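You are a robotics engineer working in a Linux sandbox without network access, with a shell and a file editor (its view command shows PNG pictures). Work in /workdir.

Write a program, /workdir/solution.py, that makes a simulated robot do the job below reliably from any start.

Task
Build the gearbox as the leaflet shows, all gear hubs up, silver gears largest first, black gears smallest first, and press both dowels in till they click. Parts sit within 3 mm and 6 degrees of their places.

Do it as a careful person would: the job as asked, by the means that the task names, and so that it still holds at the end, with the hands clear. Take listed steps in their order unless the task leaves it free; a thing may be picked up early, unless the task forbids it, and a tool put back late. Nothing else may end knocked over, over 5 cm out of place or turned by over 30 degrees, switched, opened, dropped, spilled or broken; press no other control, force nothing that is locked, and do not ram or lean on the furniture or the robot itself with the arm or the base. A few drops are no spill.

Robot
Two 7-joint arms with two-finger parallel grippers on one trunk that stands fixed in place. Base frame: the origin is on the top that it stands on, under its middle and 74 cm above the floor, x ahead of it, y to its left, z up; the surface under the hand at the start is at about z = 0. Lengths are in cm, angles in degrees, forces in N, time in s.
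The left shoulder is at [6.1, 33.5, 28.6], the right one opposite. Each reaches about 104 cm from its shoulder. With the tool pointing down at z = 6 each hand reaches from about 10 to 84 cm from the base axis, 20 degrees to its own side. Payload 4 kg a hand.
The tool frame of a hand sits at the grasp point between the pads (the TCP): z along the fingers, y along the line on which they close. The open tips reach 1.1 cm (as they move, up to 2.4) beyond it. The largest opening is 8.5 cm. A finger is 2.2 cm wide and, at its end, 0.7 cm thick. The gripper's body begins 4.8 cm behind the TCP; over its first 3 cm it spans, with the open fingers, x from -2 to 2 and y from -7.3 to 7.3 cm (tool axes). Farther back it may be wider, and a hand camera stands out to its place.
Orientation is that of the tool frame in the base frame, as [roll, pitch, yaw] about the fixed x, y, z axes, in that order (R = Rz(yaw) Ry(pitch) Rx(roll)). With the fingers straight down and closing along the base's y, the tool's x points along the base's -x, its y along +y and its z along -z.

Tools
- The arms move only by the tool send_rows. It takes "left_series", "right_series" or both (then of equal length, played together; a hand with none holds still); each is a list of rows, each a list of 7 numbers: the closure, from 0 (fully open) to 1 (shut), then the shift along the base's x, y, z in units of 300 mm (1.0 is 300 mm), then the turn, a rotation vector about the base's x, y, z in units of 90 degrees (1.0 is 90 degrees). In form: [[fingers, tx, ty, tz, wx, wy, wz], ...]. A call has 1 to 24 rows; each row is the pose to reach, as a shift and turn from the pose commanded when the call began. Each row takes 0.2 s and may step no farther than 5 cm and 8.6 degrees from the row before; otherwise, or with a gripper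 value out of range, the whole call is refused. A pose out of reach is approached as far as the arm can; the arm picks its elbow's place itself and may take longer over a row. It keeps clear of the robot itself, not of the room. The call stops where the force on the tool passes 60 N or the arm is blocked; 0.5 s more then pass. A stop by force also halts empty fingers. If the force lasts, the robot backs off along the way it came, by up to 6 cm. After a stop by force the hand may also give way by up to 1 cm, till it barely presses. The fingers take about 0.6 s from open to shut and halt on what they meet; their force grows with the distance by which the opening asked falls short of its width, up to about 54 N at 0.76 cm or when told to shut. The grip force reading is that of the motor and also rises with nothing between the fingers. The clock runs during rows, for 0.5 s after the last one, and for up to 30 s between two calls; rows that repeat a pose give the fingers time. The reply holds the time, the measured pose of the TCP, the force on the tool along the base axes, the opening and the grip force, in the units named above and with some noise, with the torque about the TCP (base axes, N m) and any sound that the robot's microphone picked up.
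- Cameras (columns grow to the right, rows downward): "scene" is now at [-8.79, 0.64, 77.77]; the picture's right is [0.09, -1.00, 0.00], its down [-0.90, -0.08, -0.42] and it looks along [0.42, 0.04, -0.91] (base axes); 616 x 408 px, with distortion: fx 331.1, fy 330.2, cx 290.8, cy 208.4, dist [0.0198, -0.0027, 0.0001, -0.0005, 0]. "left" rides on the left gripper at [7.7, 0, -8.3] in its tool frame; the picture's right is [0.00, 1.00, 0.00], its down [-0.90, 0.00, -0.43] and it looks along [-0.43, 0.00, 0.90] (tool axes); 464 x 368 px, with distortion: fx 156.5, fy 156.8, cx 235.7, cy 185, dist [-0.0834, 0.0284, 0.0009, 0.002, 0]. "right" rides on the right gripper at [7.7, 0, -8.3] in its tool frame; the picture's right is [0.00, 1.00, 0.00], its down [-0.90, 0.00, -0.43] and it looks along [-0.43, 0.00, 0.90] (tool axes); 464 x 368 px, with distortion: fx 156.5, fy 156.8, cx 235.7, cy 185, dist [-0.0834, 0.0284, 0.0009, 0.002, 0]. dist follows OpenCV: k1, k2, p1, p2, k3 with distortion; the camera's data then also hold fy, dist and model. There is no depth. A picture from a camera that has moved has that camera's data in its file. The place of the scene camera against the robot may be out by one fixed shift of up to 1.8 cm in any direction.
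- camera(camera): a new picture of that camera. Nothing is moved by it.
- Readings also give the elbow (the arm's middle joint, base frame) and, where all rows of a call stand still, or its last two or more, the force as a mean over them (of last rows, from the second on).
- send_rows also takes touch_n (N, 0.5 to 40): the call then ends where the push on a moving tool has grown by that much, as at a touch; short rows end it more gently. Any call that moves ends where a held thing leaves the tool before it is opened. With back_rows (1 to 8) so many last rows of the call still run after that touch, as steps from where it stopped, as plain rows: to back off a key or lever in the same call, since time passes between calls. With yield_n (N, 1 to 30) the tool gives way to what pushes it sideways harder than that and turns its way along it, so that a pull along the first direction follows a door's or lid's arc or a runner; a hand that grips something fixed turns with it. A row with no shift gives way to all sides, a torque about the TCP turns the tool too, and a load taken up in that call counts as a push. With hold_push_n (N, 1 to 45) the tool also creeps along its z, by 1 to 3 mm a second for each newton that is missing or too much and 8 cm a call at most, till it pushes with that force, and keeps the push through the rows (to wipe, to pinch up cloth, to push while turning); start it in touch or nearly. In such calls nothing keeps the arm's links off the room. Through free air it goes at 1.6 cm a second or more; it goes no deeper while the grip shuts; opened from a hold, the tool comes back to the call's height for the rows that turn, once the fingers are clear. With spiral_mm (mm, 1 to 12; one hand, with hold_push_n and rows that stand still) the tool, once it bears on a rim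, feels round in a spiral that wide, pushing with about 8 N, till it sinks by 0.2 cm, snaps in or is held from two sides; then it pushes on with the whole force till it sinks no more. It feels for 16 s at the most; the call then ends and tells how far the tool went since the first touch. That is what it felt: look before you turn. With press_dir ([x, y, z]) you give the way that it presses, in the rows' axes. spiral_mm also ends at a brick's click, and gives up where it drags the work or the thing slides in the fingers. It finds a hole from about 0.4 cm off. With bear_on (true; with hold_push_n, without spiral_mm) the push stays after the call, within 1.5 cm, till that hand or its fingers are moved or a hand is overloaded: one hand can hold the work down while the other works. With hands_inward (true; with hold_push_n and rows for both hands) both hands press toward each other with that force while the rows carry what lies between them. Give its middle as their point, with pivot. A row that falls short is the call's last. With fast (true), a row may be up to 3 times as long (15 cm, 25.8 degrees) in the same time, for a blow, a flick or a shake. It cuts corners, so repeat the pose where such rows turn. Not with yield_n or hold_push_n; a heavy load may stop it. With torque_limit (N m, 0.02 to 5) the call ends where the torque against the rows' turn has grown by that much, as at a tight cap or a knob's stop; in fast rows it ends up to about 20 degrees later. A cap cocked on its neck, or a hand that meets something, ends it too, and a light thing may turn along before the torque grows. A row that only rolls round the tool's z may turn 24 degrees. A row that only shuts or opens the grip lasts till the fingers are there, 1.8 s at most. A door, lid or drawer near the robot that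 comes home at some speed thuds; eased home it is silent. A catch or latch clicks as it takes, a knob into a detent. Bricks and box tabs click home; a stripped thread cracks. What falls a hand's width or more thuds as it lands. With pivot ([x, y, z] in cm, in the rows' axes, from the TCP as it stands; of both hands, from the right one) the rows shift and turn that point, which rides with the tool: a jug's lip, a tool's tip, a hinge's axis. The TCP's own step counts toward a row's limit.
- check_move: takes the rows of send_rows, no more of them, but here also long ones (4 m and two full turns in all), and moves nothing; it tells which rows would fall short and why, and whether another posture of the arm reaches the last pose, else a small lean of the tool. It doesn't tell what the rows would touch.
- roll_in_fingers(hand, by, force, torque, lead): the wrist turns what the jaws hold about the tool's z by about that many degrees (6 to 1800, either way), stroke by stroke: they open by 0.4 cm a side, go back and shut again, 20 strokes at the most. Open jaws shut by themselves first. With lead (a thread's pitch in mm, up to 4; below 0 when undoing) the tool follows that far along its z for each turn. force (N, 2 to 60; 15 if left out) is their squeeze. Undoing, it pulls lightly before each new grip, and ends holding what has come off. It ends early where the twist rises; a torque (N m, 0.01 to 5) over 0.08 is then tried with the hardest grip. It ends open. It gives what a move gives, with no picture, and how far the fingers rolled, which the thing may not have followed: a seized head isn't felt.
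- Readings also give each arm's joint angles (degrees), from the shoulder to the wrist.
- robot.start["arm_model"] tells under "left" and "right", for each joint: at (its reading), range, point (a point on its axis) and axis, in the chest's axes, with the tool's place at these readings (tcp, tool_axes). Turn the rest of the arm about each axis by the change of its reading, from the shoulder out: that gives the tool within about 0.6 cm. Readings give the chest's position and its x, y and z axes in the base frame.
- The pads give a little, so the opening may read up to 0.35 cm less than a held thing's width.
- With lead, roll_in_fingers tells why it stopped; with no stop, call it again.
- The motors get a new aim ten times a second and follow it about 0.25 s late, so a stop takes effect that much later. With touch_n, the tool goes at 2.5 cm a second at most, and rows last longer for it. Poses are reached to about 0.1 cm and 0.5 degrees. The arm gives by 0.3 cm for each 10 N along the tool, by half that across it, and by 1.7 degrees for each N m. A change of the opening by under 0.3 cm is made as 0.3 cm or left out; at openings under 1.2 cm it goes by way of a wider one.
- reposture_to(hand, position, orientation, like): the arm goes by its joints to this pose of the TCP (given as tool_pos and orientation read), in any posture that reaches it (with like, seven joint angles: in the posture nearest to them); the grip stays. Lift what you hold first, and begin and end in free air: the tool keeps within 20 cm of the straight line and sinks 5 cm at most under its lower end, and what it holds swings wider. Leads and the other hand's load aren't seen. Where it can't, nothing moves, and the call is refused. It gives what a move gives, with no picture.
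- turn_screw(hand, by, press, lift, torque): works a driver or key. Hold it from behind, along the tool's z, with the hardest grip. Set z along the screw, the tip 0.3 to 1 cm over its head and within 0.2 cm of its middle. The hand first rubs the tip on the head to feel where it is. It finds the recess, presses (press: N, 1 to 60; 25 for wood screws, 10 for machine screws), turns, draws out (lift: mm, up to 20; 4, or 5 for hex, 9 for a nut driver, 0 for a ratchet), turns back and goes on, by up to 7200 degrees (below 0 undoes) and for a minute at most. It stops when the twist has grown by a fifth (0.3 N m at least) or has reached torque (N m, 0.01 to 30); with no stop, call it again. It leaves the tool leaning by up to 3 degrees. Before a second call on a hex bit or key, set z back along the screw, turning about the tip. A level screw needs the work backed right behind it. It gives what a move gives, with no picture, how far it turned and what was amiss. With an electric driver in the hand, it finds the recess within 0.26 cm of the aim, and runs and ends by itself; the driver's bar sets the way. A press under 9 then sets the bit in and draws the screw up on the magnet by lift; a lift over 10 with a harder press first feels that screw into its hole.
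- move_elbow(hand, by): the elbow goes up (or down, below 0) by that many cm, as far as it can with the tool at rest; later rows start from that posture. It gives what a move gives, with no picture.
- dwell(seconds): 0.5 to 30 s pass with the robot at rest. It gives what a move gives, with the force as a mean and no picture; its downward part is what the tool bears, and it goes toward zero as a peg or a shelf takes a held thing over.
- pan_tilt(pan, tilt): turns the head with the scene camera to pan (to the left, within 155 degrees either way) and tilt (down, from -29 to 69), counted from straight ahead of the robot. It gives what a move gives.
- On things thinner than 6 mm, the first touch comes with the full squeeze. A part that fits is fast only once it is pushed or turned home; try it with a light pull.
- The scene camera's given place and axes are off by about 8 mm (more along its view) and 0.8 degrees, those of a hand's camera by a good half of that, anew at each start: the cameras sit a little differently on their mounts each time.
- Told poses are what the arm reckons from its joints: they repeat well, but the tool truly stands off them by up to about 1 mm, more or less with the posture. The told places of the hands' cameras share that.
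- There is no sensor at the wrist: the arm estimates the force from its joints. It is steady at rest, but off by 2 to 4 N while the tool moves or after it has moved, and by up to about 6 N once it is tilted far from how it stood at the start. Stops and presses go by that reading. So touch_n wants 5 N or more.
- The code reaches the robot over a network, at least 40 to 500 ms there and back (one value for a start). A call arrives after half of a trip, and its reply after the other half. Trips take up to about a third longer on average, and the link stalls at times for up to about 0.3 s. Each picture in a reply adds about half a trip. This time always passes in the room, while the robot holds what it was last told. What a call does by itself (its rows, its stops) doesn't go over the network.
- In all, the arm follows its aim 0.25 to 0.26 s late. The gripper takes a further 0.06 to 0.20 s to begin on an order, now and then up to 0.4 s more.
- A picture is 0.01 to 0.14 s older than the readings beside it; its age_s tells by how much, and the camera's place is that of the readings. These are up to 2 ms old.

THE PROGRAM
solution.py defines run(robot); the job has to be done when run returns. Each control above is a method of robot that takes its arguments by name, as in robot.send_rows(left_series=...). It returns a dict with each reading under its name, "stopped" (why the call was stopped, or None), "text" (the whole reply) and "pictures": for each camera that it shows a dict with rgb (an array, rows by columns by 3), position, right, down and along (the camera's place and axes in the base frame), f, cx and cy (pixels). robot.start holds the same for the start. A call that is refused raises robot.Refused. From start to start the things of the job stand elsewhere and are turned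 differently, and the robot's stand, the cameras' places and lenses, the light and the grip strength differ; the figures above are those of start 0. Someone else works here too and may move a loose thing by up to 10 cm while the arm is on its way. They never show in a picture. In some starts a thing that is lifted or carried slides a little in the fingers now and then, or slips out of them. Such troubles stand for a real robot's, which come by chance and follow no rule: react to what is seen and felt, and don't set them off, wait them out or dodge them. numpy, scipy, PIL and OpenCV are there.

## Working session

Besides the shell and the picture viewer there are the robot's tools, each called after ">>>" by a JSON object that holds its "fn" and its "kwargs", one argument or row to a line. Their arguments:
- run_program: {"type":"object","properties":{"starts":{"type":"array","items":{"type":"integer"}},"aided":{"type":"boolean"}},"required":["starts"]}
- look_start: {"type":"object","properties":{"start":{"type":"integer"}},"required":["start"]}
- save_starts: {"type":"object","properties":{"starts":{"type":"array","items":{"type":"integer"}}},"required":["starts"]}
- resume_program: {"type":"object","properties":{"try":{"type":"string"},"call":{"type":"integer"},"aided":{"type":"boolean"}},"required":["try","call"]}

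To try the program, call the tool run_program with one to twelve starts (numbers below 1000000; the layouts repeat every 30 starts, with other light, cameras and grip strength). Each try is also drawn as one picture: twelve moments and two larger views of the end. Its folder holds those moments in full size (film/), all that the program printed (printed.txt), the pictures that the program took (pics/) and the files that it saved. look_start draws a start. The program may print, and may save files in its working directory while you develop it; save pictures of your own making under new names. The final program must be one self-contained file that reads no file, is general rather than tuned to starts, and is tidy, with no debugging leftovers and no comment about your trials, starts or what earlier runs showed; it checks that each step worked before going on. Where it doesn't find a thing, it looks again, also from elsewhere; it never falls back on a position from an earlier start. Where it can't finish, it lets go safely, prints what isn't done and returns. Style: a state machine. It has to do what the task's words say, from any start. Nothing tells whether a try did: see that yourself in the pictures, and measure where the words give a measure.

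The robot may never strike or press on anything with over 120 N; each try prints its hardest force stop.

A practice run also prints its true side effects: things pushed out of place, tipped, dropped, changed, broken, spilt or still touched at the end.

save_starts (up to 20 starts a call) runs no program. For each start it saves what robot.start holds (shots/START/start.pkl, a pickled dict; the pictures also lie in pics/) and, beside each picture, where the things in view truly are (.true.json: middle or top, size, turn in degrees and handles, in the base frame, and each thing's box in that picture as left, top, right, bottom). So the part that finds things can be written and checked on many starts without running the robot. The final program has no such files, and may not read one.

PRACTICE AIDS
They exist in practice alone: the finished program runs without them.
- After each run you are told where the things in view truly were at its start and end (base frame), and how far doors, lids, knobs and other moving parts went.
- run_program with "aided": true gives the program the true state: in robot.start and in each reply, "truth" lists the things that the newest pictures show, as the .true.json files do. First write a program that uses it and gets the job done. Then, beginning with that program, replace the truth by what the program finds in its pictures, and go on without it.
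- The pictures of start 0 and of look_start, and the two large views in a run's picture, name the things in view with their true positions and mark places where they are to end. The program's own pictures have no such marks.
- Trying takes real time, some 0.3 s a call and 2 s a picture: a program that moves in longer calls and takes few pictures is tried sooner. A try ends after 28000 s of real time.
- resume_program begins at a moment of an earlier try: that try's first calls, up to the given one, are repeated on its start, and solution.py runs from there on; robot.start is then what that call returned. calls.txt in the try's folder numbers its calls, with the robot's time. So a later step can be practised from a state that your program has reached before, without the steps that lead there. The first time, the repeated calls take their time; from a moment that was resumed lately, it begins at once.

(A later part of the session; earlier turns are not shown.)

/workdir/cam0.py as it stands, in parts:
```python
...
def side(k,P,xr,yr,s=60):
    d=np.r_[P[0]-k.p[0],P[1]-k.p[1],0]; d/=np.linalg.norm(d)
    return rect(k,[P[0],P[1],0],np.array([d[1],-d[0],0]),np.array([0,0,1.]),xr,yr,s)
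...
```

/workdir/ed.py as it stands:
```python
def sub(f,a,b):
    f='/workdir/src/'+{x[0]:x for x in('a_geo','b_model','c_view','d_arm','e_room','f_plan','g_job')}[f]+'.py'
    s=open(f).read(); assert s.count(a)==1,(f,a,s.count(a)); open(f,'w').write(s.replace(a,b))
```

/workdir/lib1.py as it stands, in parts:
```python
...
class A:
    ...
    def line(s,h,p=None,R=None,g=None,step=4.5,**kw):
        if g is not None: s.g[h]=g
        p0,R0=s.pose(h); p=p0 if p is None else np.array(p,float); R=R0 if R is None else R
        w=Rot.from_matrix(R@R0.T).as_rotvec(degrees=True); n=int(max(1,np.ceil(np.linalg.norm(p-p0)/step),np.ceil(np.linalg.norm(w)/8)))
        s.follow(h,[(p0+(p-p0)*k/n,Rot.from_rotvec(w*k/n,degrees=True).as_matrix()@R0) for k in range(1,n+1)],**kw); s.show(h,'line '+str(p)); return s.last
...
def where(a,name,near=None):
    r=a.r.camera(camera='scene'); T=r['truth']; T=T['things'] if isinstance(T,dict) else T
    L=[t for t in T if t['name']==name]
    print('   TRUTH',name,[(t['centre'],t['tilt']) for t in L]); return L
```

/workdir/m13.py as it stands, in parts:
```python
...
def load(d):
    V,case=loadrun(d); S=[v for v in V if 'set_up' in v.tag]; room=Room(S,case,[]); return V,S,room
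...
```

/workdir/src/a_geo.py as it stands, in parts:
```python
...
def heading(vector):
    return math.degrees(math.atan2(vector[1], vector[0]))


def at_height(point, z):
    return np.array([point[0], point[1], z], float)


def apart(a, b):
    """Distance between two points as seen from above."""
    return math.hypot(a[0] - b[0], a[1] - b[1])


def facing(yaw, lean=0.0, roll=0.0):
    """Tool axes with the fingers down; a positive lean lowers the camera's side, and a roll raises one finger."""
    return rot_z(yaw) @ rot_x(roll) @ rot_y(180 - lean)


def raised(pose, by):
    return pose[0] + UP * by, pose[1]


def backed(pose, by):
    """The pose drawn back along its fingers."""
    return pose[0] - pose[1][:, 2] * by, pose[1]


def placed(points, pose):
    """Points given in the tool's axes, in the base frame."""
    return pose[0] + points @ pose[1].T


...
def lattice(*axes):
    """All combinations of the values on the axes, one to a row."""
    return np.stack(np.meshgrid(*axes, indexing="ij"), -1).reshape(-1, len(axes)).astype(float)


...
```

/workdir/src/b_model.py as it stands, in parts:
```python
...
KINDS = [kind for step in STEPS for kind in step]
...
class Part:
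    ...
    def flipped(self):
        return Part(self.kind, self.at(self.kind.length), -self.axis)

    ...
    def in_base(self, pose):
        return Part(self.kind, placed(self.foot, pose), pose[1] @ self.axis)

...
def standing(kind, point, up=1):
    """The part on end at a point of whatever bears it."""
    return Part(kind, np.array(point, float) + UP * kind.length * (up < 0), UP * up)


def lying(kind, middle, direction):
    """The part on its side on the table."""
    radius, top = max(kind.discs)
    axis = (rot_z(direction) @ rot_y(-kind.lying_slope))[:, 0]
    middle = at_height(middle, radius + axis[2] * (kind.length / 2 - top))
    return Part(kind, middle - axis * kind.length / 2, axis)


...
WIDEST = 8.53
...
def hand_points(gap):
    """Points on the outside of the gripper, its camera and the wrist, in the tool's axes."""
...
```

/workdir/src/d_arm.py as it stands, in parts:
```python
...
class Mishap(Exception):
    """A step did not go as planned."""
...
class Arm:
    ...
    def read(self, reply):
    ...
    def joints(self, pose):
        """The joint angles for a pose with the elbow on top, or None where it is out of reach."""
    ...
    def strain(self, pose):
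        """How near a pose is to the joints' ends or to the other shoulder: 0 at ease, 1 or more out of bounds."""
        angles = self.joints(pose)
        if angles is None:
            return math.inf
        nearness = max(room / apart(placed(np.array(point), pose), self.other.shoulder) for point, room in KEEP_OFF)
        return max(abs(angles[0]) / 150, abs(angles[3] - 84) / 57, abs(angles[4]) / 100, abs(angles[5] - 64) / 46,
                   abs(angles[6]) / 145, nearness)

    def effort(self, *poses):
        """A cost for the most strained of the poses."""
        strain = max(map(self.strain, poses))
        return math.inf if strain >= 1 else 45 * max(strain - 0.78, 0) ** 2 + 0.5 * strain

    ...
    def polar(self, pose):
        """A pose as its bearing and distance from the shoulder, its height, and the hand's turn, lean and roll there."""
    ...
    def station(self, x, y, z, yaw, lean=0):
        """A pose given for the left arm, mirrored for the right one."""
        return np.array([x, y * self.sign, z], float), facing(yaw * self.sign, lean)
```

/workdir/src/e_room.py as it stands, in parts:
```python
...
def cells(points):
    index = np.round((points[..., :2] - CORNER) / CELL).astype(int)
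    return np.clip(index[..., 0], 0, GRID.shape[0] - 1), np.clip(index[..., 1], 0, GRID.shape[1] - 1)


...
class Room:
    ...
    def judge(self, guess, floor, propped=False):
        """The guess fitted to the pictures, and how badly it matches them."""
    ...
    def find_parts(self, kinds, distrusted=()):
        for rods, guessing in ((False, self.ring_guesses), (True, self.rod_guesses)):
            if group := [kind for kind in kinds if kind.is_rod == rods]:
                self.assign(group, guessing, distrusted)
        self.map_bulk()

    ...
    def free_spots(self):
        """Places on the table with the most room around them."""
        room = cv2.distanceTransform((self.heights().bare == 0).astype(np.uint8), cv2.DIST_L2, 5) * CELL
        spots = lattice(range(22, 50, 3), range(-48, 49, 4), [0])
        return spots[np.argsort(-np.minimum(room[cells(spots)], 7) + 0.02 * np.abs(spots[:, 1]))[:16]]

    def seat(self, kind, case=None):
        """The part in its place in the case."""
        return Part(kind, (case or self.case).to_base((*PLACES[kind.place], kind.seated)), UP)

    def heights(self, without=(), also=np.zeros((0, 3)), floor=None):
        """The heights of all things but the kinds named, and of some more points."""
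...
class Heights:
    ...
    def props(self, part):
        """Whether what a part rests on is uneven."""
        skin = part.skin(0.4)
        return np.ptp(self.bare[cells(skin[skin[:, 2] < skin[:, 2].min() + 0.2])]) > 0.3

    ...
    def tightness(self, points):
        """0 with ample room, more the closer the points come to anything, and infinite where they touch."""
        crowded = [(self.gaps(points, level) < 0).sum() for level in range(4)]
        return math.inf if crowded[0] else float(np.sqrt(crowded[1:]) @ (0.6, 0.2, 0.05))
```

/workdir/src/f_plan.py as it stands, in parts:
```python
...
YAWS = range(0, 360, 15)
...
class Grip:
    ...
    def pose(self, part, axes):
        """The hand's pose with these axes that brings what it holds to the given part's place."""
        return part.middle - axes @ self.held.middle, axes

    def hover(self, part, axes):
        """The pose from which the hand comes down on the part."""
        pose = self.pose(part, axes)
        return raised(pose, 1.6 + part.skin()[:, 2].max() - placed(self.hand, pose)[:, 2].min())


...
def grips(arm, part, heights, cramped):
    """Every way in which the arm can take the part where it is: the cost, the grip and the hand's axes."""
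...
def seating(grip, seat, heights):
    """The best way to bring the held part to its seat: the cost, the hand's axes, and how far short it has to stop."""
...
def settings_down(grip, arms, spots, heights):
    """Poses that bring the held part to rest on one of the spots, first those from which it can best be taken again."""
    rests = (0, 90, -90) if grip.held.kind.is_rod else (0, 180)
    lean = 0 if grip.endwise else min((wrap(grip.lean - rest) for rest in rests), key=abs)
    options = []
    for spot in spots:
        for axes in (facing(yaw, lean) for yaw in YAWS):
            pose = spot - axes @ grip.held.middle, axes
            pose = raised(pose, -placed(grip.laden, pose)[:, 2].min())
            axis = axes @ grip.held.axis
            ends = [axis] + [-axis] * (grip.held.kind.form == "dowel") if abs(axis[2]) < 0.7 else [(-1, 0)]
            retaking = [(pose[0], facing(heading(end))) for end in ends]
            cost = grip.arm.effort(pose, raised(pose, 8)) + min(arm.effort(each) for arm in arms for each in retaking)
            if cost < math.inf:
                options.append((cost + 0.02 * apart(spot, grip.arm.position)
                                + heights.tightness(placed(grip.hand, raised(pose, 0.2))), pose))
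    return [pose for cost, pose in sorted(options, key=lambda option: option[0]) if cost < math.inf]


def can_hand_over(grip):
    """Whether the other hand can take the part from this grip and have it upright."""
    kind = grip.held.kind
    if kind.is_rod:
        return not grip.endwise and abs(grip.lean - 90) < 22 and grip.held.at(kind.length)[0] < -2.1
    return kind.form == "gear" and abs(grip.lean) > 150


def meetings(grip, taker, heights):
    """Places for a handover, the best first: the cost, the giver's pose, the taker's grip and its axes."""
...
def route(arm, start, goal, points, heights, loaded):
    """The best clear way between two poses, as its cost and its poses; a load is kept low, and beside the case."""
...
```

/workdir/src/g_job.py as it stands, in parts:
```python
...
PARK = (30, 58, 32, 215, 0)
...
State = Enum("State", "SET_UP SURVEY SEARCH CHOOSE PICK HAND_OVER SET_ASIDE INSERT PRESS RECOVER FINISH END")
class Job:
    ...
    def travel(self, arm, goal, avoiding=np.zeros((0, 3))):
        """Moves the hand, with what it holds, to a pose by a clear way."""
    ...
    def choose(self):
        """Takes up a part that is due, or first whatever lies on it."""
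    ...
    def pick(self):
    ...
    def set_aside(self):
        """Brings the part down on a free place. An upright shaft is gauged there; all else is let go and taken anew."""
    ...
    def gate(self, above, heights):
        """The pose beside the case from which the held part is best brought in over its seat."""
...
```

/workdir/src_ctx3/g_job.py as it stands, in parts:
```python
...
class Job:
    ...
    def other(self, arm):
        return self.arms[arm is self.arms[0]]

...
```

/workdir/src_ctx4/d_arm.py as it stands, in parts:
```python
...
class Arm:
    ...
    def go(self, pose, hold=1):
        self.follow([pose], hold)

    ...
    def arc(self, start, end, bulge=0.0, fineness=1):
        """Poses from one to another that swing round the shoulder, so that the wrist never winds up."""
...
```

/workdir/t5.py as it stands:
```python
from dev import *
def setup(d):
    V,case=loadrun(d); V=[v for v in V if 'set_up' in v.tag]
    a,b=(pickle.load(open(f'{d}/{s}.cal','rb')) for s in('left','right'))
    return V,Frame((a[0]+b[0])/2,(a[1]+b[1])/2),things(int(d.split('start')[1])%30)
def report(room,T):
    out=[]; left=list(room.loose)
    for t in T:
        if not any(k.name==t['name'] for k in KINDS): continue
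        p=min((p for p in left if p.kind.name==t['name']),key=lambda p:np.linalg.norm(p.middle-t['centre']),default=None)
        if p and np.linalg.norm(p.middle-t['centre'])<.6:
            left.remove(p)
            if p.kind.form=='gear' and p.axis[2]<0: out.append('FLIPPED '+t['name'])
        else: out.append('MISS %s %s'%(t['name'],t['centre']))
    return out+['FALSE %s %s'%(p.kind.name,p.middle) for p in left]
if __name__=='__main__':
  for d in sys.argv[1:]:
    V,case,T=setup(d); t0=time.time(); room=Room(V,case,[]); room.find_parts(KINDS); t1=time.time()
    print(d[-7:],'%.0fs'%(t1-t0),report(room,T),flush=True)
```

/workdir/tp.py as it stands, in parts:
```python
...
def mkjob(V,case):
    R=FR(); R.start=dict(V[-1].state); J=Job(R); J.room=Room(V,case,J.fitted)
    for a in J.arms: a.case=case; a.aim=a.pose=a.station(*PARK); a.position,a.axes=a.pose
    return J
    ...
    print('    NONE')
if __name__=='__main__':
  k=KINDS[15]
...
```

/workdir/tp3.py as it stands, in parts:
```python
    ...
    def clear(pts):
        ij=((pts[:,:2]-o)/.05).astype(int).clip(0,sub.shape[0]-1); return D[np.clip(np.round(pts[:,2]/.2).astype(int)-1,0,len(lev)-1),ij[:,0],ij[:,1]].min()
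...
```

```bash
cd /workdir; python - <<'E'
from ed import sub
sub('e','''        ways = [guess] + [guess.flipped()] * (guess.kind.form == "gear")
        judged = [(*self.judge(way, floor, propped), 0.06 * propped) for way in ways for propped in (False, True)]
        part, cost, _ = min(judged, key=lambda option: option[1] + option[2])
''','''        ways = [guess] + [guess.flipped()] * (guess.kind.form == "gear")
        judged = [(*self.judge(way, floor, propped), propped * (0.04 if floor.props(guess) else 0.15))
                  for way in ways for propped in (False, True)]
        part, cost, _ = min(judged, key=lambda option: option[1] + option[2])
''')
sub('e','''        """Whether what a part rests on is uneven."""
        skin = part.skin(0.4)
        return np.ptp(self.bare[cells(skin[skin[:, 2] < skin[:, 2].min() + 0.2])]) > 0.3
''','''        """Whether a part is aslant, or what it rests on is uneven."""
        skin = part.skin(0.4)
        under = self.bare[cells(skin)]
        return 0.15 < abs(part.axis[2]) < 0.99 or np.ptp(np.where(under < skin[:, 2].max(), under, under.min())) > 0.3
''')
sub('e',"self.judge(guess, floor, aslant or floor.props(guess))","self.judge(guess, floor, floor.props(guess))")
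sub('g',"self.first_views * (self.tries[kind] > 0)","self.first_views * (kind.name in self.dropped)")
sub('g','''                self.tries[self.kind] += 1
                state = State.END''','''                self.tries[self.kind] += 1
                if isinstance(trouble, Dropped):
                    self.dropped.add(self.kind.name)
                state = State.END''')
sub('g','''        self.distrusted = []''','''        self.dropped = set()
        self.distrusted = []''')
E
cat > fk.py <<'E'
"""Kinematic dry run of the planner: parts put at random places/attitudes; no physics."""
from tp import *
import io,contextlib
class Fake:
    class Refused(Exception): pass
    def __init__(s,S): s.start=dict(S); s.job=None; s.log=[]
def dry(J):
    def follow(arm,path,hold=1,**o):
        path=list(path); st=max(arm.strain(p) for p in path); J.worst=max(J.worst,st)
        arm.aim=arm.pose=path[-1]; arm.position,arm.axes=arm.pose; return False
    def grip(arm,gap): arm.loaded=False; arm.gap=gap
    def take_hold(g): g.arm.gap=g.width; g.arm.loaded=True
    for a in J.arms:
        a.follow=lambda *x,a=a,**k:follow(a,*x,**k); a.grip=lambda g,a=a:grip(a,g); a.look=lambda:None; a.raise_elbow=lambda:None
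        def fd(z,touch,a=a):
            a.go((at_height(a.aim[0],z+1.5),a.aim[1])); return True
        a.feel_down=fd
    J.take_hold=take_hold; J.has_slid=lambda:False; J.room.confirm=lambda p,v:p
    globals()['gauge']=lambda p,v:p
    import dev; dev.gauge=lambda p,v:p
def trial(J,part,loose,fitted):
    J.fitted[:]=fitted; J.room.loose=loose+[part]; J.tries.clear(); J.kind=part.kind; J.worst=0; J.bad_grips=[]; J.bad_meetings=[]
    for a in J.arms: a.aim=a.pose=a.station(*PARK); a.position,a.axes=a.pose; a.loaded=False; a.gap=0
    J.due=lambda:[part.kind]; st=State.CHOOSE; seq=[]
    try:
        while st not in(State.FINISH,State.INSERT) and len(seq)<14:
            seq.append(st.name[:2]+(J.grip.arm.side[0] if st is State.PICK else '')); st=getattr(J,st.name.lower())()
        if st is State.INSERT:
            g=J.grip; seat=J.room.seat(part.kind); h=J.room.heights(); _,axes,short=seating(g,seat,h); e=raised(g.pose(seat,axes),part.kind.entry-part.kind.seated+1.4)
            J.travel(g.arm,J.gate(e,h)); J.travel(g.arm,e); return True,seq
        return False,seq
    except Mishap as m: return False,seq+[str(m)]
if __name__=='__main__':
    rng=np.random.default_rng(int(sys.argv[1])); N=int(sys.argv[2]); what=sys.argv[3]
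    for d in sys.argv[4:]:
        V,case,T=setup(d); J=mkjob(V,case); J.room.find_parts(KINDS); dry(J); L=list(J.room.loose); ok=0
        for i in range(N):
            k=rng.choice([k for k in KINDS if k.form in what.split(',')]); n=KINDS.index(k); fitted=KINDS[:n]; loose=[p for p in L if KINDS.index(p.kind)>n]
            J.fitted[:]=fitted; J.room.loose=loose; h=J.room.heights()
            while True:
                c=np.r_[rng.uniform(10,56),rng.uniform(-50,50),0]
                p=lying(k,c,rng.uniform(0,360)) if k.is_rod else standing(k,c,rng.choice([1,-1]) if k.form=='gear' else 1)
                if h.grown[0][cells(p.skin())].max()==0: break
            t0=time.time(); good,seq=trial(J,p,loose,fitted); ok+=good
            if not good or len(seq)>9 or J.worst>1: print(' ',d[-3:],k.name,p.middle,p.axis,'GOOD' if good else 'BAD',' '.join(seq),'strain %.2f'%J.worst,'%.0fs'%(time.time()-t0),flush=True)
        print(d,ok,'of',N,flush=True)
E
(timeout 560 python fk.py 1 25 gear runs/021_start60 runs/021_start61 > a.txt 2>&1 & timeout 560 python fk.py 2 25 shaft,dowel runs/021_start62 runs/021_start63 > b.txt 2>&1; wait); cat a.txt b.txt
```

```text
runs/021_start60 25 of 25
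  t61 small black gear [ 47.27 -15.82   0.8 ] [-0. -0. -1.] BAD CH PIr HA SE there is no place to put it down strain 0.92 3s
  t61 small black gear [ 24.45 -18.7    0.8 ] [-0. -0. -1.] BAD CH PIl HA SE there is no place to put it down strain 0.92 1s
runs/021_start61 23 of 25
  t62 black mainshaft [29.45 13.32  1.11] [ 0.98 -0.2  -0.09] BAD CH PIr HA no clear way for the right arm strain 0.79 1s
  t62 black mainshaft [ 48.32 -40.06   1.11] [-0.95  0.3  -0.09] BAD CH PIr HA no clear way for the right arm strain 0.79 1s
  t62 black mainshaft [ 10.59 -20.34   1.11] [ 0.99  0.06 -0.09] BAD CH PIl SE CH PIr HA no clear way for the right arm strain 0.90 1s
  t62 black mainshaft [ 54.51 -45.6    1.11] [ 0.74 -0.67 -0.09] BAD CH PIr HA no clear way for the right arm strain 0.98 1s
  t62 black mainshaft [ 23.31 -39.45   1.11] [ 1.    0.02 -0.09] BAD CH PIr SE CH PIr HA no clear way for the right arm strain 0.88 1s
  t62 black mainshaft [31.42 31.83  1.11] [ 0.74  0.67 -0.09] BAD CH PIl SE CH PIr HA no clear way for the right arm strain 0.88 1s
  t62 black mainshaft [26.56 19.73  1.11] [ 0.85  0.52 -0.09] BAD CH PIr HA no clear way for the right arm strain 0.97 2s
  t62 silver layshaft [42.68 23.84  0.88] [ 0.98 -0.17 -0.06] BAD CH no finger room at it strain 0.00 0s
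runs/021_start62 17 of 25
  t63 hollow dowel [32.42 39.15  0.6 ] [0.04 1.   0.  ] GOOD CH PIl SE CH PIl SE CH PIl HA SE CH PIl strain 0.91 2s
  t63 hollow dowel [ 43.73 -23.48   0.6 ] [1.   0.07 0.  ] GOOD CH PIl HA SE CH PIr strain 1.01 2s
  t63 black mainshaft [ 24.87 -31.85   1.11] [-0.07 -0.99 -0.09] BAD CH PIr HA no clear way for the right arm strain 1.11 1s
  t63 short kick spindle [12.32  2.21  0.91] [-0.05  1.   -0.09] BAD CH PIl HA no clear way for the left arm strain 0.80 1s
  t63 short kick spindle [ 13.24 -18.9    0.91] [-0.16 -0.98 -0.09] BAD CH no finger room at it strain 0.00 0s
  t63 short kick spindle [15.58 31.39  0.91] [-0.39 -0.92 -0.09] BAD CH no finger room at it strain 0.00 0s
  t63 black mainshaft [30.86 22.12  1.11] [-0.94 -0.32 -0.09] BAD CH PIl HA no clear way for the left arm strain 0.80 1s
runs/021_start63 20 of 25
```

```bash
cd /workdir; python - <<'E'
s=open('fk.py').read()
s=s.replace("except Mishap as m: return False,seq+[str(m)]","""except Mishap as m:
        import traceback; tb=traceback.extract_tb(m.__traceback__)
        return False,seq+[str(m),'|'.join(f.name for f in tb[1:]),tb[1].line[:50],*(str(a.polar(a.aim).round()) for a in J.arms)]""")
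open('fk.py','w').write(s)
E
(timeout 560 python fk.py 1 25 gear runs/021_start60 runs/021_start61 > a.txt 2>&1 & timeout 560 python fk.py 2 25 shaft,dowel runs/021_start62  > b.txt 2>&1; wait); cat a.txt b.txt | grep BAD | cut -c1-300 | head -6
```

```text
  t61 small black gear [ 47.27 -15.82   0.8 ] [-0. -0. -1.] BAD CH PIr HA SE there is no place to put it down set_aside  [ -84.   56.   15. -126.   90.    0.] [-46.  34.  32.  11.   0.   0.] strain 0.92 4s
  t61 small black gear [ 24.45 -18.7    0.8 ] [-0. -0. -1.] BAD CH PIl HA SE there is no place to put it down set_aside  [ 46.  34.  32. -11.   0.   0.] [ 84.  56.  15. 126.  90.   0.] strain 0.92 1s
  t62 black mainshaft [29.45 13.32  1.11] [ 0.98 -0.2  -0.09] BAD CH PIr HA no clear way for the right arm hand_over|park|travel  [-73.  52.  22. 103.   0.   0.] [ 30.  22.  14. -90.  95.   0.] strain 0.79 1s
  t62 black mainshaft [ 48.32 -40.06   1.11] [-0.95  0.3  -0.09] BAD CH PIr HA no clear way for the right arm hand_over|park|travel  [-73.  52.  22. 103.   0.   0.] [ 30.  22.  14. -90.  95.   0.] strain 0.79 1s
  t62 black mainshaft [ 10.59 -20.34   1.11] [ 0.99  0.06 -0.09] BAD CH PIl SE CH PIr HA no clear way for the right arm hand_over|park|travel  [-73.  52.  22. 103.   0.   0.] [ 30.  22.  14. -90.  95.   0.] strain 0.90 2s
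  t62 black mainshaft [ 54.51 -45.6    1.11] [ 0.74 -0.67 -0.09] BAD CH PIr HA no clear way for the right arm hand_over|park|travel  [-73.  52.  26. 103.   0.   0.] [ 30.  22.  16. -90. 107.   0.] strain 0.98 1s
```

```bash
cd /workdir; python - <<'E'
from ed import sub
sub('d','''    def arc(self, start, end, bulge=0.0, fineness=1):
        """Poses from one to another that swing round the shoulder, so that the wrist never winds up."""
''','''    def arc(self, start, end, bulge=0.0, haste=0.0, fineness=1):
        """Poses from one to another that swing round the shoulder, so that the wrist never winds up.

        The way bulges outward by so much, and with haste the hand takes on its new lean earlier.
        """
''')
sub('d',"(0, bulge, 0, 0, 0, 0))","(0, bulge, 0, 0, haste * d[4], 0))")
sub('f','''    for bulge in (0, 6, -6, 12, -12):
        level_way = arm.arc(raised(start, -ends[0]), raised(goal, -ends[1]), bulge, fineness=3)
''','''    tipping = abs(start[1][2, 2] - goal[1][2, 2]) > 0.4
    for bulge, haste in lattice((0, 6, -6, 12, -12), (0, 0.3, -0.3) if tipping else (0,)):
        level_way = arm.arc(raised(start, -ends[0]), raised(goal, -ends[1]), bulge, haste, fineness=3)
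''')
sub('g','''        heights = self.room.heights(also=np.r_[avoiding, placed(hand_points(WIDEST), arm.other.pose)])
        way = route(arm, arm.aim, goal, points, heights, arm.loaded)[1]
''','''        way = route(arm, arm.aim, goal, points, self.obstacles(arm.other.pose, avoiding), arm.loaded)[1]
''')
sub('g','''    def travel(self, arm, goal, avoiding=np.zeros((0, 3))):
''','''    def obstacles(self, other_hand, avoiding=np.zeros((0, 3))):
        return self.room.heights(also=np.r_[avoiding, placed(hand_points(WIDEST), other_hand)])

    def travel(self, arm, goal, avoiding=np.zeros((0, 3))):
''')
sub('g','''        for _, giving, taking, axes in untried[:40]:
            if route(giver, giver.aim, giving, self.grip.laden, heights, True)[1]:
                break
''','''        for _, giving, taking, axes in untried[:300]:
            if self.has_ways(giving, taking, taking.pose(self.grip.held.in_base(giving), axes)):
                break
''')
sub('g','''    def hand_over(self):
''','''    def has_ways(self, giving, taking, pose):
        """Whether both hands can come to a handover at these poses, and go on from there."""
        giver, taker, empty = self.grip.arm, taking.arm, hand_points(round(taking.opening + 0.8, 1))
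        return (route(giver, backed(giving, 6), giver.station(*PARK), empty, self.obstacles(pose), False)[1]
                and route(taker, taker.aim, backed(pose, 10), empty, self.obstacles(giving), False)[1]
                and route(giver, giver.aim, giving, self.grip.laden, self.obstacles(taker.pose), True)[1]
                and self.resting_pose(taking, pose))

    def resting_pose(self, grip, start):
        """The best pose for putting the held part down that can be reached from the start, or None."""
        heights = self.obstacles(grip.arm.other.station(*PARK))
        for pose in settings_down(grip, self.arms, self.room.free_spots(), heights)[:40]:
            if route(grip.arm, start, raised(pose, 2), grip.laden, heights, True)[1]:
                return pose

    def hand_over(self):
''')
sub('g','''        heights = self.room.heights()
        for pose in settings_down(grip, self.arms, self.room.free_spots(), heights):
            if route(arm, arm.aim, raised(pose, 2), grip.laden, heights, True)[1]:
                break
        else:
            raise Mishap("there is no place to put it down")
''','''        pose = self.resting_pose(grip, arm.aim)
        if pose is None:
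            raise Mishap("there is no place to put it down")
''')
E
sed -i "s/if not good or len(seq)>9 or J.worst>1:/if not good or len(seq)>9 or J.worst>1.03 or time.time()-t0>15:/" fk.py
(timeout 570 python fk.py 1 25 gear runs/021_start60 runs/021_start61 > a.txt 2>&1 & timeout 570 python fk.py 2 25 shaft,dowel runs/021_start62 runs/021_start63 > b.txt 2>&1; wait); cat a.txt b.txt | cut -c1-300
```

```text
runs/021_start60 25 of 25
  t61 small black gear [ 24.45 -18.7    0.8 ] [-0. -0. -1.] GOOD CH PIl HA SE CH PIr HA SE CH PIr strain 1.14 16s
runs/021_start61 25 of 25
  t62 silver layshaft [42.68 23.84  0.88] [ 0.98 -0.17 -0.06] BAD CH no finger room at it choose  [ 46.  34.  32. -11.   0.   0.] [-46.  34.  32.  11.   0.   0.] strain 0.00 0s
runs/021_start62 24 of 25
  t63 hollow dowel [32.42 39.15  0.6 ] [0.04 1.   0.  ] GOOD CH PIl SE CH PIl SE CH PIl HA SE CH PIl strain 0.88 3s
  t63 hollow dowel [ 43.73 -23.48   0.6 ] [1.   0.07 0.  ] GOOD CH PIl HA SE CH PIl strain 1.10 2s
  t63 black mainshaft [ 24.87 -31.85   1.11] [-0.07 -0.99 -0.09] GOOD CH PIr HA SE strain 1.06 2s
  t63 short kick spindle [ 13.24 -18.9    0.91] [-0.16 -0.98 -0.09] BAD CH no finger room at it choose  [ 46.  34.  32. -11.   0.   0.] [-46.  34.  32.  11.   0.   0.] strain 0.00 0s
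  t63 short kick spindle [15.58 31.39  0.91] [-0.39 -0.92 -0.09] BAD CH no finger room at it choose  [ 46.  34.  32. -11.   0.   0.] [-46.  34.  32.  11.   0.   0.] strain 0.00 0s
runs/021_start63 23 of 25
```

```bash
cd /workdir; cat > fk2.py <<'E'
from fk import *
def why(J,p):
    h=J.room.heights(without=[p.kind])
    for cr in(False,True):
      for a in J.arms:
        G=[g for g in grips(a,p,h,cr)]; F=[g for g in G if g[0]<1e9]
        hh=J.room.heights(); R=[g for g in sorted(F,key=lambda g:g[0])[:30] if route(a,a.station(*PARK),g[1].hover(p,g[2]),hand_points(g[1].opening),hh,False)[1]]
        print('  ',cr,a.side,len(G),len(F),len(R),[(round(g[0],1),a.polar(g[1].pose(p,g[2])).round()[3:].tolist(),can_hand_over(g[1])) for g in sorted(F,key=lambda g:g[0])[:3]])
for d,cases in(('runs/021_start63',[(0,(13.24,-18.9),(-.16,-.98)),(0,(15.58,31.39),(-.39,-.92)),(15,(32.42,39.15),(.04,1))]),('runs/021_start62',[(1,(42.68,23.84),(.98,-.17))])):
    V,case,T=setup(d); J=mkjob(V,case); J.room.find_parts(KINDS); dry(J); L=list(J.room.loose)
    for n,c,ax in cases:
        k=KINDS[n]; p=lying(k,(*c,0),heading(ax)); loose=[q for q in L if KINDS.index(q.kind)>n]; J.fitted[:]=KINDS[:n]; J.room.loose=loose+[p]; print(k.name,c,[(q.kind.name,q.middle) for q in loose if apart(q.middle,c)<7]); why(J,p)
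        if n==15:
            J.kind=k; J.due=lambda:[k]
            for a in J.arms: a.aim=a.pose=a.station(*PARK); a.position,a.axes=a.pose
            J.choose(); J.pick(); J.set_aside(); q=J.room.part(k); print(q.middle,q.axis); why(J,q)
E
python fk2.py
```

```text
short kick spindle (13.24, -18.9) [('kick pinion', array([ 10.18, -18.54,   0.8 ]))]
   False left 0 0 0 []
   False right 0 0 0 []
   True left 0 0 0 []
   True right 0 0 0 []
short kick spindle (15.58, 31.39) []
   False left 0 0 0 []
   False right 0 0 0 []
   True left 0 0 0 []
   True right 0 0 0 []
hollow dowel (32.42, 39.15) []
   False left 13 13 13 [(np.float64(2.7), [-15.0, 12.0, 0.0], False), (np.float64(2.9), [74.0, 24.0, 0.0], False), (np.float64(2.9), [74.0, 24.0, 0.0], False)]
   False right 6 6 6 [(np.float64(4.8), [18.0, -24.0, 0.0], False), (np.float64(4.8), [18.0, -24.0, 0.0], False), (np.float64(7.3), [18.0, -34.0, 0.0], False)]
   True left 60 60 30 [(np.float64(2.2), [73.0, 0.0, -10.0], np.True_), (np.float64(2.2), [-107.0, 0.0, 10.0], False), (np.float64(2.2), [-104.0, 0.0, 10.0], np.False_)]
   True right 13 13 11 [(np.float64(4.4), [18.0, -12.0, 0.0], False), (np.float64(4.8), [18.0, -24.0, 0.0], False), (np.float64(4.8), [18.0, -24.0, 0.0], False)]Traceback (most recent call last):
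  File "/workdir/fk2.py", line 16, in <module>
    J.choose(); J.pick(); J.set_aside(); q=J.room.part(k); print(q.middle,q.axis); why(J,q)
                ~~~~~~^^
  File "<string>", line 1566, in pick
  File "<string>", line 1417, in travel
  File "<string>", line 694, in settle
  File "/workdir/fk.py", line 14, in <lambda>
    a.follow=lambda *x,a=a,**k:follow(a,*x,**k); a.grip=lambda g,a=a:grip(a,g); a.look=lambda:None; a.raise_elbow=lambda:None
                               ~~~~~~^^^^^^^^^^
  File "/workdir/fk.py", line 9, in follow
    path=list(path); st=max(arm.strain(p) for p in path); J.worst=max(J.worst,st)
                                                                      ^^^^^^^
AttributeError: 'Job' object has no attribute 'worst'
```

```bash
cd /workdir; sed -i 's/J.kind=k; J.due/J.worst=0; J.kind=k; J.due/; s/(0,(13.24,-18.9),(-.16,-.98)),(0,(15.58,31.39),(-.39,-.92)),//' fk2.py; python fk2.py | sed 's/np.float64//g' | tail -10
```

```text
[46.  24.   0.6] [ 0.87 -0.5   0.  ]
   False left 15 15 15 [((0.6), [-17.0, 0.0, 0.0], False), ((0.8), [-17.0, 0.0, 0.0], False), ((0.8), [-17.0, 0.0, 0.0], np.False_)]
   False right 22 22 2 [((2.4), [94.0, 0.0, 0.0], np.True_), ((2.5), [-86.0, 0.0, 0.0], False), ((2.5), [95.0, 0.0, 0.0], np.False_)]
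   True left 186 186 30 [((0.6), [-17.0, 0.0, 0.0], False), ((0.8), [-17.0, 0.0, 0.0], False), ((0.8), [-17.0, 0.0, 0.0], np.False_)]
   True right 99 99 11 [((2.4), [94.0, 0.0, 0.0], np.True_), ((2.5), [-86.0, 0.0, 0.0], False), ((2.5), [95.0, 0.0, 0.0], np.False_)]
silver layshaft (42.68, 23.84) [('largest silver gear', array([41.07, 28.63,  0.8 ])), ('medium black gear', array([45.81, 20.27,  0.8 ]))]
   False left 0 0 0 []
   False right 0 0 0 []
   True left 0 0 0 []
   True right 0 0 0 []
```

```bash
cd /workdir; python - <<'E'
from ed import sub
sub('f','''            ends = [axis] + [-axis] * (grip.held.kind.form == "dowel") if abs(axis[2]) < 0.7 else [(-1, 0)]
            retaking = [(pose[0], facing(heading(end))) for end in ends]
            cost = grip.arm.effort(pose, raised(pose, 8)) + min(arm.effort(each) for arm in arms for each in retaking)
            if cost < math.inf:
                options.append((cost + 0.02 * apart(spot, grip.arm.position)
                                + heights.tightness(placed(grip.hand, raised(pose, 0.2))), pose))
''','''            cost = grip.arm.effort(pose, raised(pose, 8)) + 0.02 * apart(spot, grip.arm.position)
            if cost < math.inf:
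                ends = [axis] + [-axis] * grip.held.kind.is_even if abs(axis[2]) < 0.7 else [np.array([-1.0, 0, 0])]
                cost += min(retaking((at_height(spot - 1.5 * end, 2.7), facing(heading(end)))) for end in ends)
                options.append((cost + heights.tightness(placed(grip.hand, raised(pose, 0.2))), pose))
''')
sub('f','''    rests = (0, 90, -90) if''','''    def retaking(pose):
        return min(arm.effort(pose) for arm in arms) + heights.tightness(placed(hand_points(2.6), pose))

    rests = (0, 90, -90) if''')
s=open('fk.py').read()
s=s.replace("J.worst=max(J.worst,st)","J.worst=max(J.worst,st); st>1.03 and print('   strain',[f.name for f in __import__('traceback').extract_stack()[3:-2]],arm.joints(max(path,key=arm.strain)).round(),np.argmax([arm.strain(p) for p in path]),len(path))")
open('fk.py','w').write(s)
E
(timeout 570 python fk.py 3 30 gear,gear,ring,bearing runs/021_start64 runs/021_start65 runs/021_start66 > a.txt 2>&1 & timeout 570 python fk.py 2 25 shaft,dowel runs/021_start62 runs/021_start63 runs/021_start68 > b.txt 2>&1; wait); cat a.txt b.txt | cut -c1-150
```

```text
  t64 medium black gear [19.53 13.01  0.8 ] [-0. -0. -1.] BAD CH PIr HA SE CH PIr HA SE CH PIr HA SE CH PIr strain 0.78 45s
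  t64 medium black gear [16.73 19.84  0.8 ] [-0. -0. -1.] BAD CH PIr HA SE CH PIr HA SE CH PIr HA SE CH PIr strain 0.77 39s
  t64 medium black gear [15.77 -1.93  0.8 ] [-0. -0. -1.] BAD CH PIr HA SE CH PIr HA SE CH PIr HA SE CH PIr strain 0.78 41s
runs/021_start64 27 of 30
runs/021_start65 30 of 30
runs/021_start66 30 of 30
  t62 silver layshaft [42.68 23.84  0.88] [ 0.98 -0.17 -0.06] BAD CH no finger room at it choose  [ 46.  34.  32. -11.   0.   0.] [-46.  34.  32.  11.
runs/021_start62 24 of 25
   strain ['travel', 'settle'] [ 57.  60.   0.  21.   0.  98. 118.] 0 40
  t63 hollow dowel [ 43.73 -23.48   0.6 ] [1.   0.07 0.  ] GOOD CH PIl HA SE CH PIl strain 1.10 2s
   strain ['travel', 'settle'] [ 54.  48.   0.  23.  -0. 109. -39.] 37 38
  t63 black mainshaft [ 24.87 -31.85   1.11] [-0.07 -0.99 -0.09] GOOD CH PIr HA SE strain 1.06 2s
  t63 short kick spindle [ 13.24 -18.9    0.91] [-0.16 -0.98 -0.09] BAD CH no finger room at it choose  [ 46.  34.  32. -11.   0.   0.] [-46.  34.  32
  t63 short kick spindle [15.58 31.39  0.91] [-0.39 -0.92 -0.09] BAD CH no finger room at it choose  [ 46.  34.  32. -11.   0.   0.] [-46.  34.  32.  
runs/021_start63 23 of 25
   strain ['travel', 'settle'] [ 54.  48.   0.  23.  -0. 109. -39.] 37 38
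  t68 black mainshaft [18.88 32.92  1.11] [-0.69  0.72 -0.09] BAD CH PIr HA no clear way for the right arm hand_over|park|travel  [-54.  61.  26.  39.
   strain ['travel', 'settle'] [ 54.  48.   0.  23.  -0. 109. -39.] 37 38
  t68 black mainshaft [ 30.35 -45.26   1.11] [-0.61 -0.78 -0.09] BAD CH PIr HA no clear way for the right arm hand_over|park|travel  [-54.  61.  26.  
runs/021_start68 23 of 25
```

```bash
cd /workdir; python - <<'E'
from ed import sub
sub('f',"arm.effort(*way[1:])","arm.effort(*way[1:], goal)")
sub('g','''        giver, taker, empty = self.grip.arm, taking.arm, hand_points(round(taking.opening + 0.8, 1))
        return (route(giver, backed(giving, 6), giver.station(*PARK), empty, self.obstacles(pose), False)[1]
                and route(taker, taker.aim, backed(pose, 10), empty, self.obstacles(giving), False)[1]
''','''        giver, taker = self.grip.arm, taking.arm
        return (route(giver, backed(giving, 6), giver.station(*PARK), hand_points(round(self.grip.opening + 0.8, 1)),
                      self.obstacles(backed(pose, -0.3)), False)[1]
                and route(taker, taker.aim, backed(pose, 10), hand_points(taking.opening), self.obstacles(giving), False)[1]
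''')
E
cat > fk3.py <<'E'
from fk import *
V,case,T=setup('runs/021_start64'); J=mkjob(V,case); J.room.find_parts(KINDS); dry(J); L=list(J.room.loose); n=8; k=KINDS[n]
p=standing(k,(19.53,13,0),-1); J.fitted[:]=KINDS[:n]; J.room.loose=[q for q in L if KINDS.index(q.kind)>n]+[p]; J.worst=0; J.kind=k; J.due=lambda:[k]
J.choose(); J.pick(); g=J.grip; giver,taker=g.arm,g.arm.other; M=meetings(g,taker,J.room.heights()); print(len(M),g.lean,sum(m[0]<1e9 for m in M))
for c,giving,taking,axes in M[:300:12]:
    pose=taking.pose(g.held.in_base(giving),axes)
    r=[route(giver,backed(giving,6),giver.station(*PARK),hand_points(5.8),J.obstacles(pose),False)[0],route(taker,taker.aim,backed(pose,10),hand_points(taking.opening),J.obstacles(giving),False)[0],route(giver,giver.aim,giving,g.laden,J.obstacles(taker.pose),True)[0]]
    print('%.1f'%c,g.held.in_base(giving).middle,giver.polar(giving).round(),taker.polar(pose).round(),np.array(r),J.resting_pose(taking,pose) is not None,giver.joints(giving).round()[3:],taker.joints(pose).round()[3:])
E
python fk3.py
```

```text
30 -180.0 30
4.1 [ 14. -24.  15.] [ 40.  13.  15. -70.  90.   0.] [ -84.   56.   15. -126.   90.    0.] [2.07 7.48 3.18] False [117. -19.  89.   1.] [100.  92.  89.  13.]
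7.5 [ 42. -16.  15.] [  23.   38.   15. -128.   90.    0.] [-52.  59.  15. 127.  90.   0.] [2.16 3.27 5.71] False [128. -77.  87.  14.] [ 96. -95.  88. -17.]
9.0 [ 42. -16.  24.] [  23.   38.   24. -128.   90.    0.] [-52.  59.  24. 127.  90.   0.] [1.41 2.53 5.94] False [132. -77.  89.   3.] [100. -95.  88. -25.]
```

```bash
cd /workdir; python - <<'E'
import pickle,glob
s=pickle.load(open(sorted(glob.glob('shots/*/start.pkl'))[0],'rb'))
m=s['arm_model']['left']
for k,v in m.items(): print(k,v)
E
```

```text
at [14.6, 31.53, 56.11, 81.06, -26.1, 80.94, -138.41]
range [[-175.0, 175.0], [-126.0, 126.0], [-175.0, 175.0], [2.0, 145.0], [-175.0, 175.0], [-117.0, 117.0], [-175.0, 175.0]]
point [[6.0, 33.0, -12.83], [6.14, 33.52, 0.0], [16.94, 31.36, 17.94], [27.93, 28.14, 35.59], [43.7, 41.32, 32.07], [51.54, 48.25, 30.43], [51.59, 48.25, 13.68]]
axis [[0.0, 0.0, -1.0], [0.252, 0.9677, 0.0], [0.506, -0.1318, 0.8524], [-0.5442, 0.7179, 0.434], [0.7397, 0.6547, -0.1555], [-0.6629, 0.7487, -0.0006], [0.0018, 0.0008, -1.0]]
slides [False, False, False, False, False, False, False]
tcp [51.61, 48.26, -0.52]
tool_axes [[-1.0, 0.0013, -0.0018], [0.0013, 1.0, 0.0008], [0.0018, 0.0008, -1.0]]
```

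```bash
cd /workdir; sed -i 's|abs(angles\[4\]) / 100|abs(angles[4]) / 130|' src/d_arm.py; python fk3.py | head -12; (timeout 500 python fk.py 3 30 gear,gear,ring,bearing runs/021_start64 runs/021_start67 runs/021_start69 > a.txt 2>&1 & timeout 500 python fk.py 2 25 shaft,dowel runs/021_start62 runs/021_start63 runs/021_start68 runs/021_start71 > b.txt 2>&1; wait); cat a.txt b.txt | cut -c1-150
```

```text
84 -180.0 84
3.0 [42. 24. 15.] [  57.   66.   15. -132.   90.    0.] [-11.  36.  15. 116.  90.   0.] [3.44 1.81 3.55] False [  89. -104.   84.  -22.] [119. -65.  88.   4.]
4.6 [ 14. -24.  19.] [ 40.  13.  19. -70.  90.   0.] [ -84.   56.   19. -126.   90.    0.] [1.47 6.88 3.18] False [119. -19.  92.  -1.] [102.  92.  89.  17.]
5.6 [28. 24. 15.] [  68.   60.   15. -143.   90.    0.] [-18.  22.  15. 123.  90.   0.] [3.73 1.8  4.69] False [ 112. -115.   89.   -2.] [135. -47.  73.  17.]
6.4 [42. -0. 15.] [  41.   48.   15. -131.   90.    0.] [-41.  47.  15. 131.  90.   0.] [2.6  2.48 5.25] False [119. -90.  90.   4.] [119. -90.  90.   4.]
7.3 [42. -8. 19.] [  33.   42.   19. -138.   90.    0.] [-47.  53.  19. 122.  90.   0.] [1.86 2.18 4.71] False [135. -91.  90.  16.] [103. -86.  91. -16.]
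7.9 [ 35. -24.  24.] [  14.   29.   24. -119.   90.    0.] [-62.  62.  24. 137.  90.   0.] [1.14 2.53 5.52] False [133. -57.  88.   3.] [ 105. -107.   84.  -20.]
8.7 [35. -8. 24.] [  39.   37.   24. -129.   90.    0.] [-53.  48.  24. 143.  90.   0.] [1.62 2.83 6.76] False [134. -75.  89.   5.] [ 134. -105.   91.    5.]
  t64 medium black gear [19.53 13.01  0.8 ] [-0. -0. -1.] BAD CH PIr HA SE CH PIr HA SE CH PIr HA SE CH PIr strain 0.78 124s
  t64 medium black gear [16.73 19.84  0.8 ] [-0. -0. -1.] BAD CH PIr HA SE CH PIr HA SE CH PIr HA SE CH PIr strain 0.77 102s
  t64 medium black gear [15.77 -1.93  0.8 ] [-0. -0. -1.] BAD CH PIr HA SE CH PIr HA SE CH PIr HA SE CH PIr strain 0.78 105s
runs/021_start64 27 of 30
runs/021_start67 30 of 30
runs/021_start69 30 of 30
  t62 silver layshaft [42.68 23.84  0.88] [ 0.98 -0.17 -0.06] BAD CH no finger room at it choose  [ 46.  34.  32. -11.   0.   0.] [-46.  34.  32.  11.
runs/021_start62 24 of 25
  t63 short kick spindle [ 13.24 -18.9    0.91] [-0.16 -0.98 -0.09] BAD CH no finger room at it choose  [ 46.  34.  32. -11.   0.   0.] [-46.  34.  32
  t63 short kick spindle [15.58 31.39  0.91] [-0.39 -0.92 -0.09] BAD CH no finger room at it choose  [ 46.  34.  32. -11.   0.   0.] [-46.  34.  32.  
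  t63 black mainshaft [30.86 22.12  1.11] [-0.94 -0.32 -0.09] BAD CH PIl HA no clear way for the left arm hand_over|park|travel  [-19.  31.  16. 109. 
runs/021_start63 22 of 25
  t68 black mainshaft [40.22 38.19  1.11] [-0.92  0.37 -0.09] BAD CH PIl HA no clear way for the left arm hand_over|park|travel  [-19.  31.  16. 109. 
runs/021_start68 24 of 25
  t71 short kick spindle [46.72 49.76  0.91] [ 0.97  0.23 -0.09] BAD CH no finger room at it choose  [ 46.  34.  32. -11.   0.   0.] [-46.  34.  32.  
```

```bash
cd /workdir; python - <<'E'
from ed import sub
sub('g',"self.obstacles(backed(pose, -0.3))","self.obstacles(raised(pose, 0.5))")
sub('g',"giver.go(backed(giving, 6))","giver.go(backed(giving, 6.5))")
E
cat >> fk3.py <<'E'
h=J.obstacles(giver.station(*PARK)); S=settings_down(taking,J.arms,J.room.free_spots(),h); print(len(S),J.room.free_spots()[:,:2].tolist())
for q in S[:60:6]: print(q[0],taker.polar(q).round(),route(taker,pose,raised(q,2),taking.laden,h,True)[0])
E
python fk3.py | tail -12
```

```text
84 -180.0 84
3.0 [42. 24. 15.] [  57.   66.   15. -132.   90.    0.] [-11.  36.  15. 116.  90.   0.] [3.44 1.81 3.55] False [  89. -104.   84.  -22.] [119. -65.  88.   4.]
4.6 [ 14. -24.  19.] [ 40.  13.  19. -70.  90.   0.] [ -84.   56.   19. -126.   90.    0.] [1.47 6.88 3.18] False [119. -19.  92.  -1.] [102.  92.  89.  17.]
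5.6 [28. 24. 15.] [  68.   60.   15. -143.   90.    0.] [-18.  22.  15. 123.  90.   0.] [3.73 1.8  4.69] False [ 112. -115.   89.   -2.] [135. -47.  73.  17.]
6.4 [42. -0. 15.] [  41.   48.   15. -131.   90.    0.] [-41.  47.  15. 131.  90.   0.] [2.6  2.48 5.25] False [119. -90.  90.   4.] [119. -90.  90.   4.]
7.3 [42. -8. 19.] [  33.   42.   19. -138.   90.    0.] [-47.  53.  19. 122.  90.   0.] [1.86 2.18 4.71] False [135. -91.  90.  16.] [103. -86.  91. -16.]
7.9 [ 35. -24.  24.] [  14.   29.   24. -119.   90.    0.] [-62.  62.  24. 137.  90.   0.] [1.14 2.53 5.52] False [133. -57.  88.   3.] [ 105. -107.   84.  -20.]
8.7 [35. -8. 24.] [  39.   37.   24. -129.   90.    0.] [-53.  48.  24. 143.  90.   0.] [1.62 2.83 6.76] False [134. -75.  89.   5.] [ 134. -105.   91.    5.]
0 [[22.0, 16.0], [25.0, 16.0], [31.0, 16.0], [28.0, 16.0], [28.0, 20.0], [31.0, 20.0], [25.0, 20.0], [22.0, 20.0], [22.0, 24.0], [25.0, 24.0], [31.0, 24.0], [28.0, 24.0], [22.0, 12.0], [31.0, 28.0], [25.0, 28.0], [22.0, 28.0]]
```

```bash
cd /workdir; cat >> fk3.py <<'E'
spot=np.array([31,16,0.]); axes=facing(180); q=spot-axes@taking.held.middle,axes; q=raised(q,-placed(taking.laden,q)[:,2].min())
print('X',q[0],taking.lean,taker.effort(q,raised(q,8)),h.tightness(placed(taking.hand,raised(q,.2))),[a.effort((np.array([32.5,16,2.7]),axes)) for a in J.arms],h.tightness(placed(hand_points(2.6),(np.array([32.5,16,2.7]),axes))),h.bare[cells(spot)],J.room.heights().bare[cells(spot)], giver.side)
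E
python fk3.py | tail -1
```

```text
X [31.   16.    3.51] 7.016709298534876e-15 inf 0.0 [inf, 0.2846448424830118] 0.0 0.0 0.0 right
```

```bash
cd /workdir; python - <<'E'
from ed import sub
sub('e','''        """Places on the table with the most room around them."""''','''        """Places all over the table with the most room around them."""''')
sub('e','''        spots = lattice(range(22, 50, 3), range(-48, 49, 4), [0])
        return spots[np.argsort(-np.minimum(room[cells(spots)], 7) + 0.02 * np.abs(spots[:, 1]))[:16]]
''','''        places, spots = lattice(range(18, 50, 2), range(-48, 49, 2), [0]), []
        for place in places[np.argsort(-np.minimum(room[cells(places)], 9) + 0.02 * np.abs(places[:, 1]))]:
            if len(spots) < 18 and (len(spots) < 8 or room[cells(place)] > 4.5) and all(apart(place, spot) > 5 for spot in spots):
                spots.append(place)
        return spots
''')
sub('f','''                options.append((cost + heights.tightness(placed(grip.hand, raised(pose, 0.2))), pose))
''','''                options.append((cost + heights.tightness(placed(bulk, raised(pose, 0.2))), pose))
''')
sub('f','''    options = []
    for spot in spots:
        for axes in (facing(yaw, lean) for yaw in YAWS):
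            pose = spot - axes @ grip.held.middle, axes
            pose = raised(pose, -placed(grip.laden, pose)[:, 2].min())
''','''    laden, options = grip.laden, []
    bulk = np.r_[grip.hand, grip.held.skin(0.7)]
    for spot in spots:
        for axes in (facing(yaw, lean) for yaw in YAWS):
            pose = spot - axes @ grip.held.middle, axes
            pose = raised(pose, -placed(laden, pose)[:, 2].min())
''')
E
(timeout 560 python fk.py 3 30 gear,gear,ring,bearing runs/021_start64 runs/021_start70 runs/025_start75 runs/025_start78 runs/027* > a.txt 2>&1 & timeout 560 python fk.py 2 25 shaft,dowel runs/021_start62 runs/021_start63 runs/021_start68 runs/021_start64 runs/027* > b.txt 2>&1; wait); cat a.txt b.txt | cut -c1-150
```

```text
runs/021_start64 30 of 30
  t70 medium black gear [13.58 36.64  0.8 ] [-0. -0. -1.] BAD CH no finger room at it choose  [ 46.  34.  32. -11.   0.   0.] [-46.  34.  32.  11.   0
runs/021_start70 29 of 30
   strain ['park', 'travel', 'settle'] [ 64.  61.   0.  25.  -0.  94. -94.] 0 45
  t75 medium black gear [ 43.45 -49.69   0.8 ] [-0. -0. -1.] GOOD CH PIr HA SE CH PIr strain 1.04 3s
   strain ['park', 'travel', 'settle'] [ 64.  61.   0.  25.  -0.  94. -94.] 0 45
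  t75 kick pinion [ 13.9  -42.87   0.8 ] [-0. -0. -1.] GOOD CH PIr SE CH PIr HA SE CH PIr strain 1.04 3s
   strain ['park', 'travel', 'settle'] [ 64.  61.   0.  25.  -0.  94. -94.] 0 45
  t75 medium black gear [19.44  3.46  0.8 ] [-0. -0. -1.] GOOD CH PIr HA SE CH PIr strain 1.04 2s
runs/025_start75 30 of 30
  t78 kick ratchet [ 36.41 -15.33   0.5 ] [0. 0. 1.] BAD CH no finger room at it choose  [ 46.  34.  32. -11.   0.   0.] [-46.  34.  32.  11.   0.   0
runs/025_start78 29 of 30
  113 kick pinion [12.66 38.07  0.8 ] [0. 0. 1.] BAD CH no finger room at it choose  [ 46.  34.  32. -11.   0.   0.] [-46.  34.  32.  11.   0.   0.] s
runs/027_start113 29 of 30
runs/027_start115 30 of 30
  118 kick ratchet [10.96 48.77  0.5 ] [0. 0. 1.] BAD CH no finger room at it choose  [ 46.  34.  32. -11.   0.   0.] [-46.  34.  32.  11.   0.   0.] 
runs/027_start118 29 of 30
runs/027_start119 30 of 30
runs/027_start96 30 of 30
  t62 silver layshaft [42.68 23.84  0.88] [ 0.98 -0.17 -0.06] BAD CH no finger room at it choose  [ 46.  34.  32. -11.   0.   0.] [-46.  34.  32.  11.
runs/021_start62 24 of 25
  t63 short kick spindle [ 13.24 -18.9    0.91] [-0.16 -0.98 -0.09] BAD CH no finger room at it choose  [ 46.  34.  32. -11.   0.   0.] [-46.  34.  32
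  t63 short kick spindle [15.58 31.39  0.91] [-0.39 -0.92 -0.09] BAD CH no finger room at it choose  [ 46.  34.  32. -11.   0.   0.] [-46.  34.  32.  
runs/021_start63 23 of 25
  t68 hollow dowel [ 20.88 -32.9    0.6 ] [-0.87 -0.5   0.  ] BAD CH PIl SE CH PIr SE CH PIr SE CH PIr SE CH PIr strain 0.90 2s
runs/021_start68 24 of 25
runs/021_start64 25 of 25
  113 hollow dowel [ 19.72 -38.87   0.6 ] [ 0.87 -0.5   0.  ] GOOD CH PIr SE CH PIr SE CH PIr HA SE CH PIl strain 0.93 3s
   strain ['park', 'travel', 'settle'] [ 72.  63.   0.  21.  -0.  96. -12.] 0 48
  113 hollow dowel [ 16.1  -24.14   0.6 ] [ 0.89 -0.46  0.  ] BAD CH PIl SE CH PIr SE CH PIr SE CH PIr HA SE CH strain 1.10 4s
runs/027_start113 24 of 25
runs/027_start115 25 of 25
runs/027_start118 25 of 25
  119 silver layshaft [13.86 37.88  0.88] [-0.29  0.96 -0.06] BAD CH no finger room at it choose  [ 46.  34.  32. -11.   0.   0.] [-46.  34.  32.  11.
```

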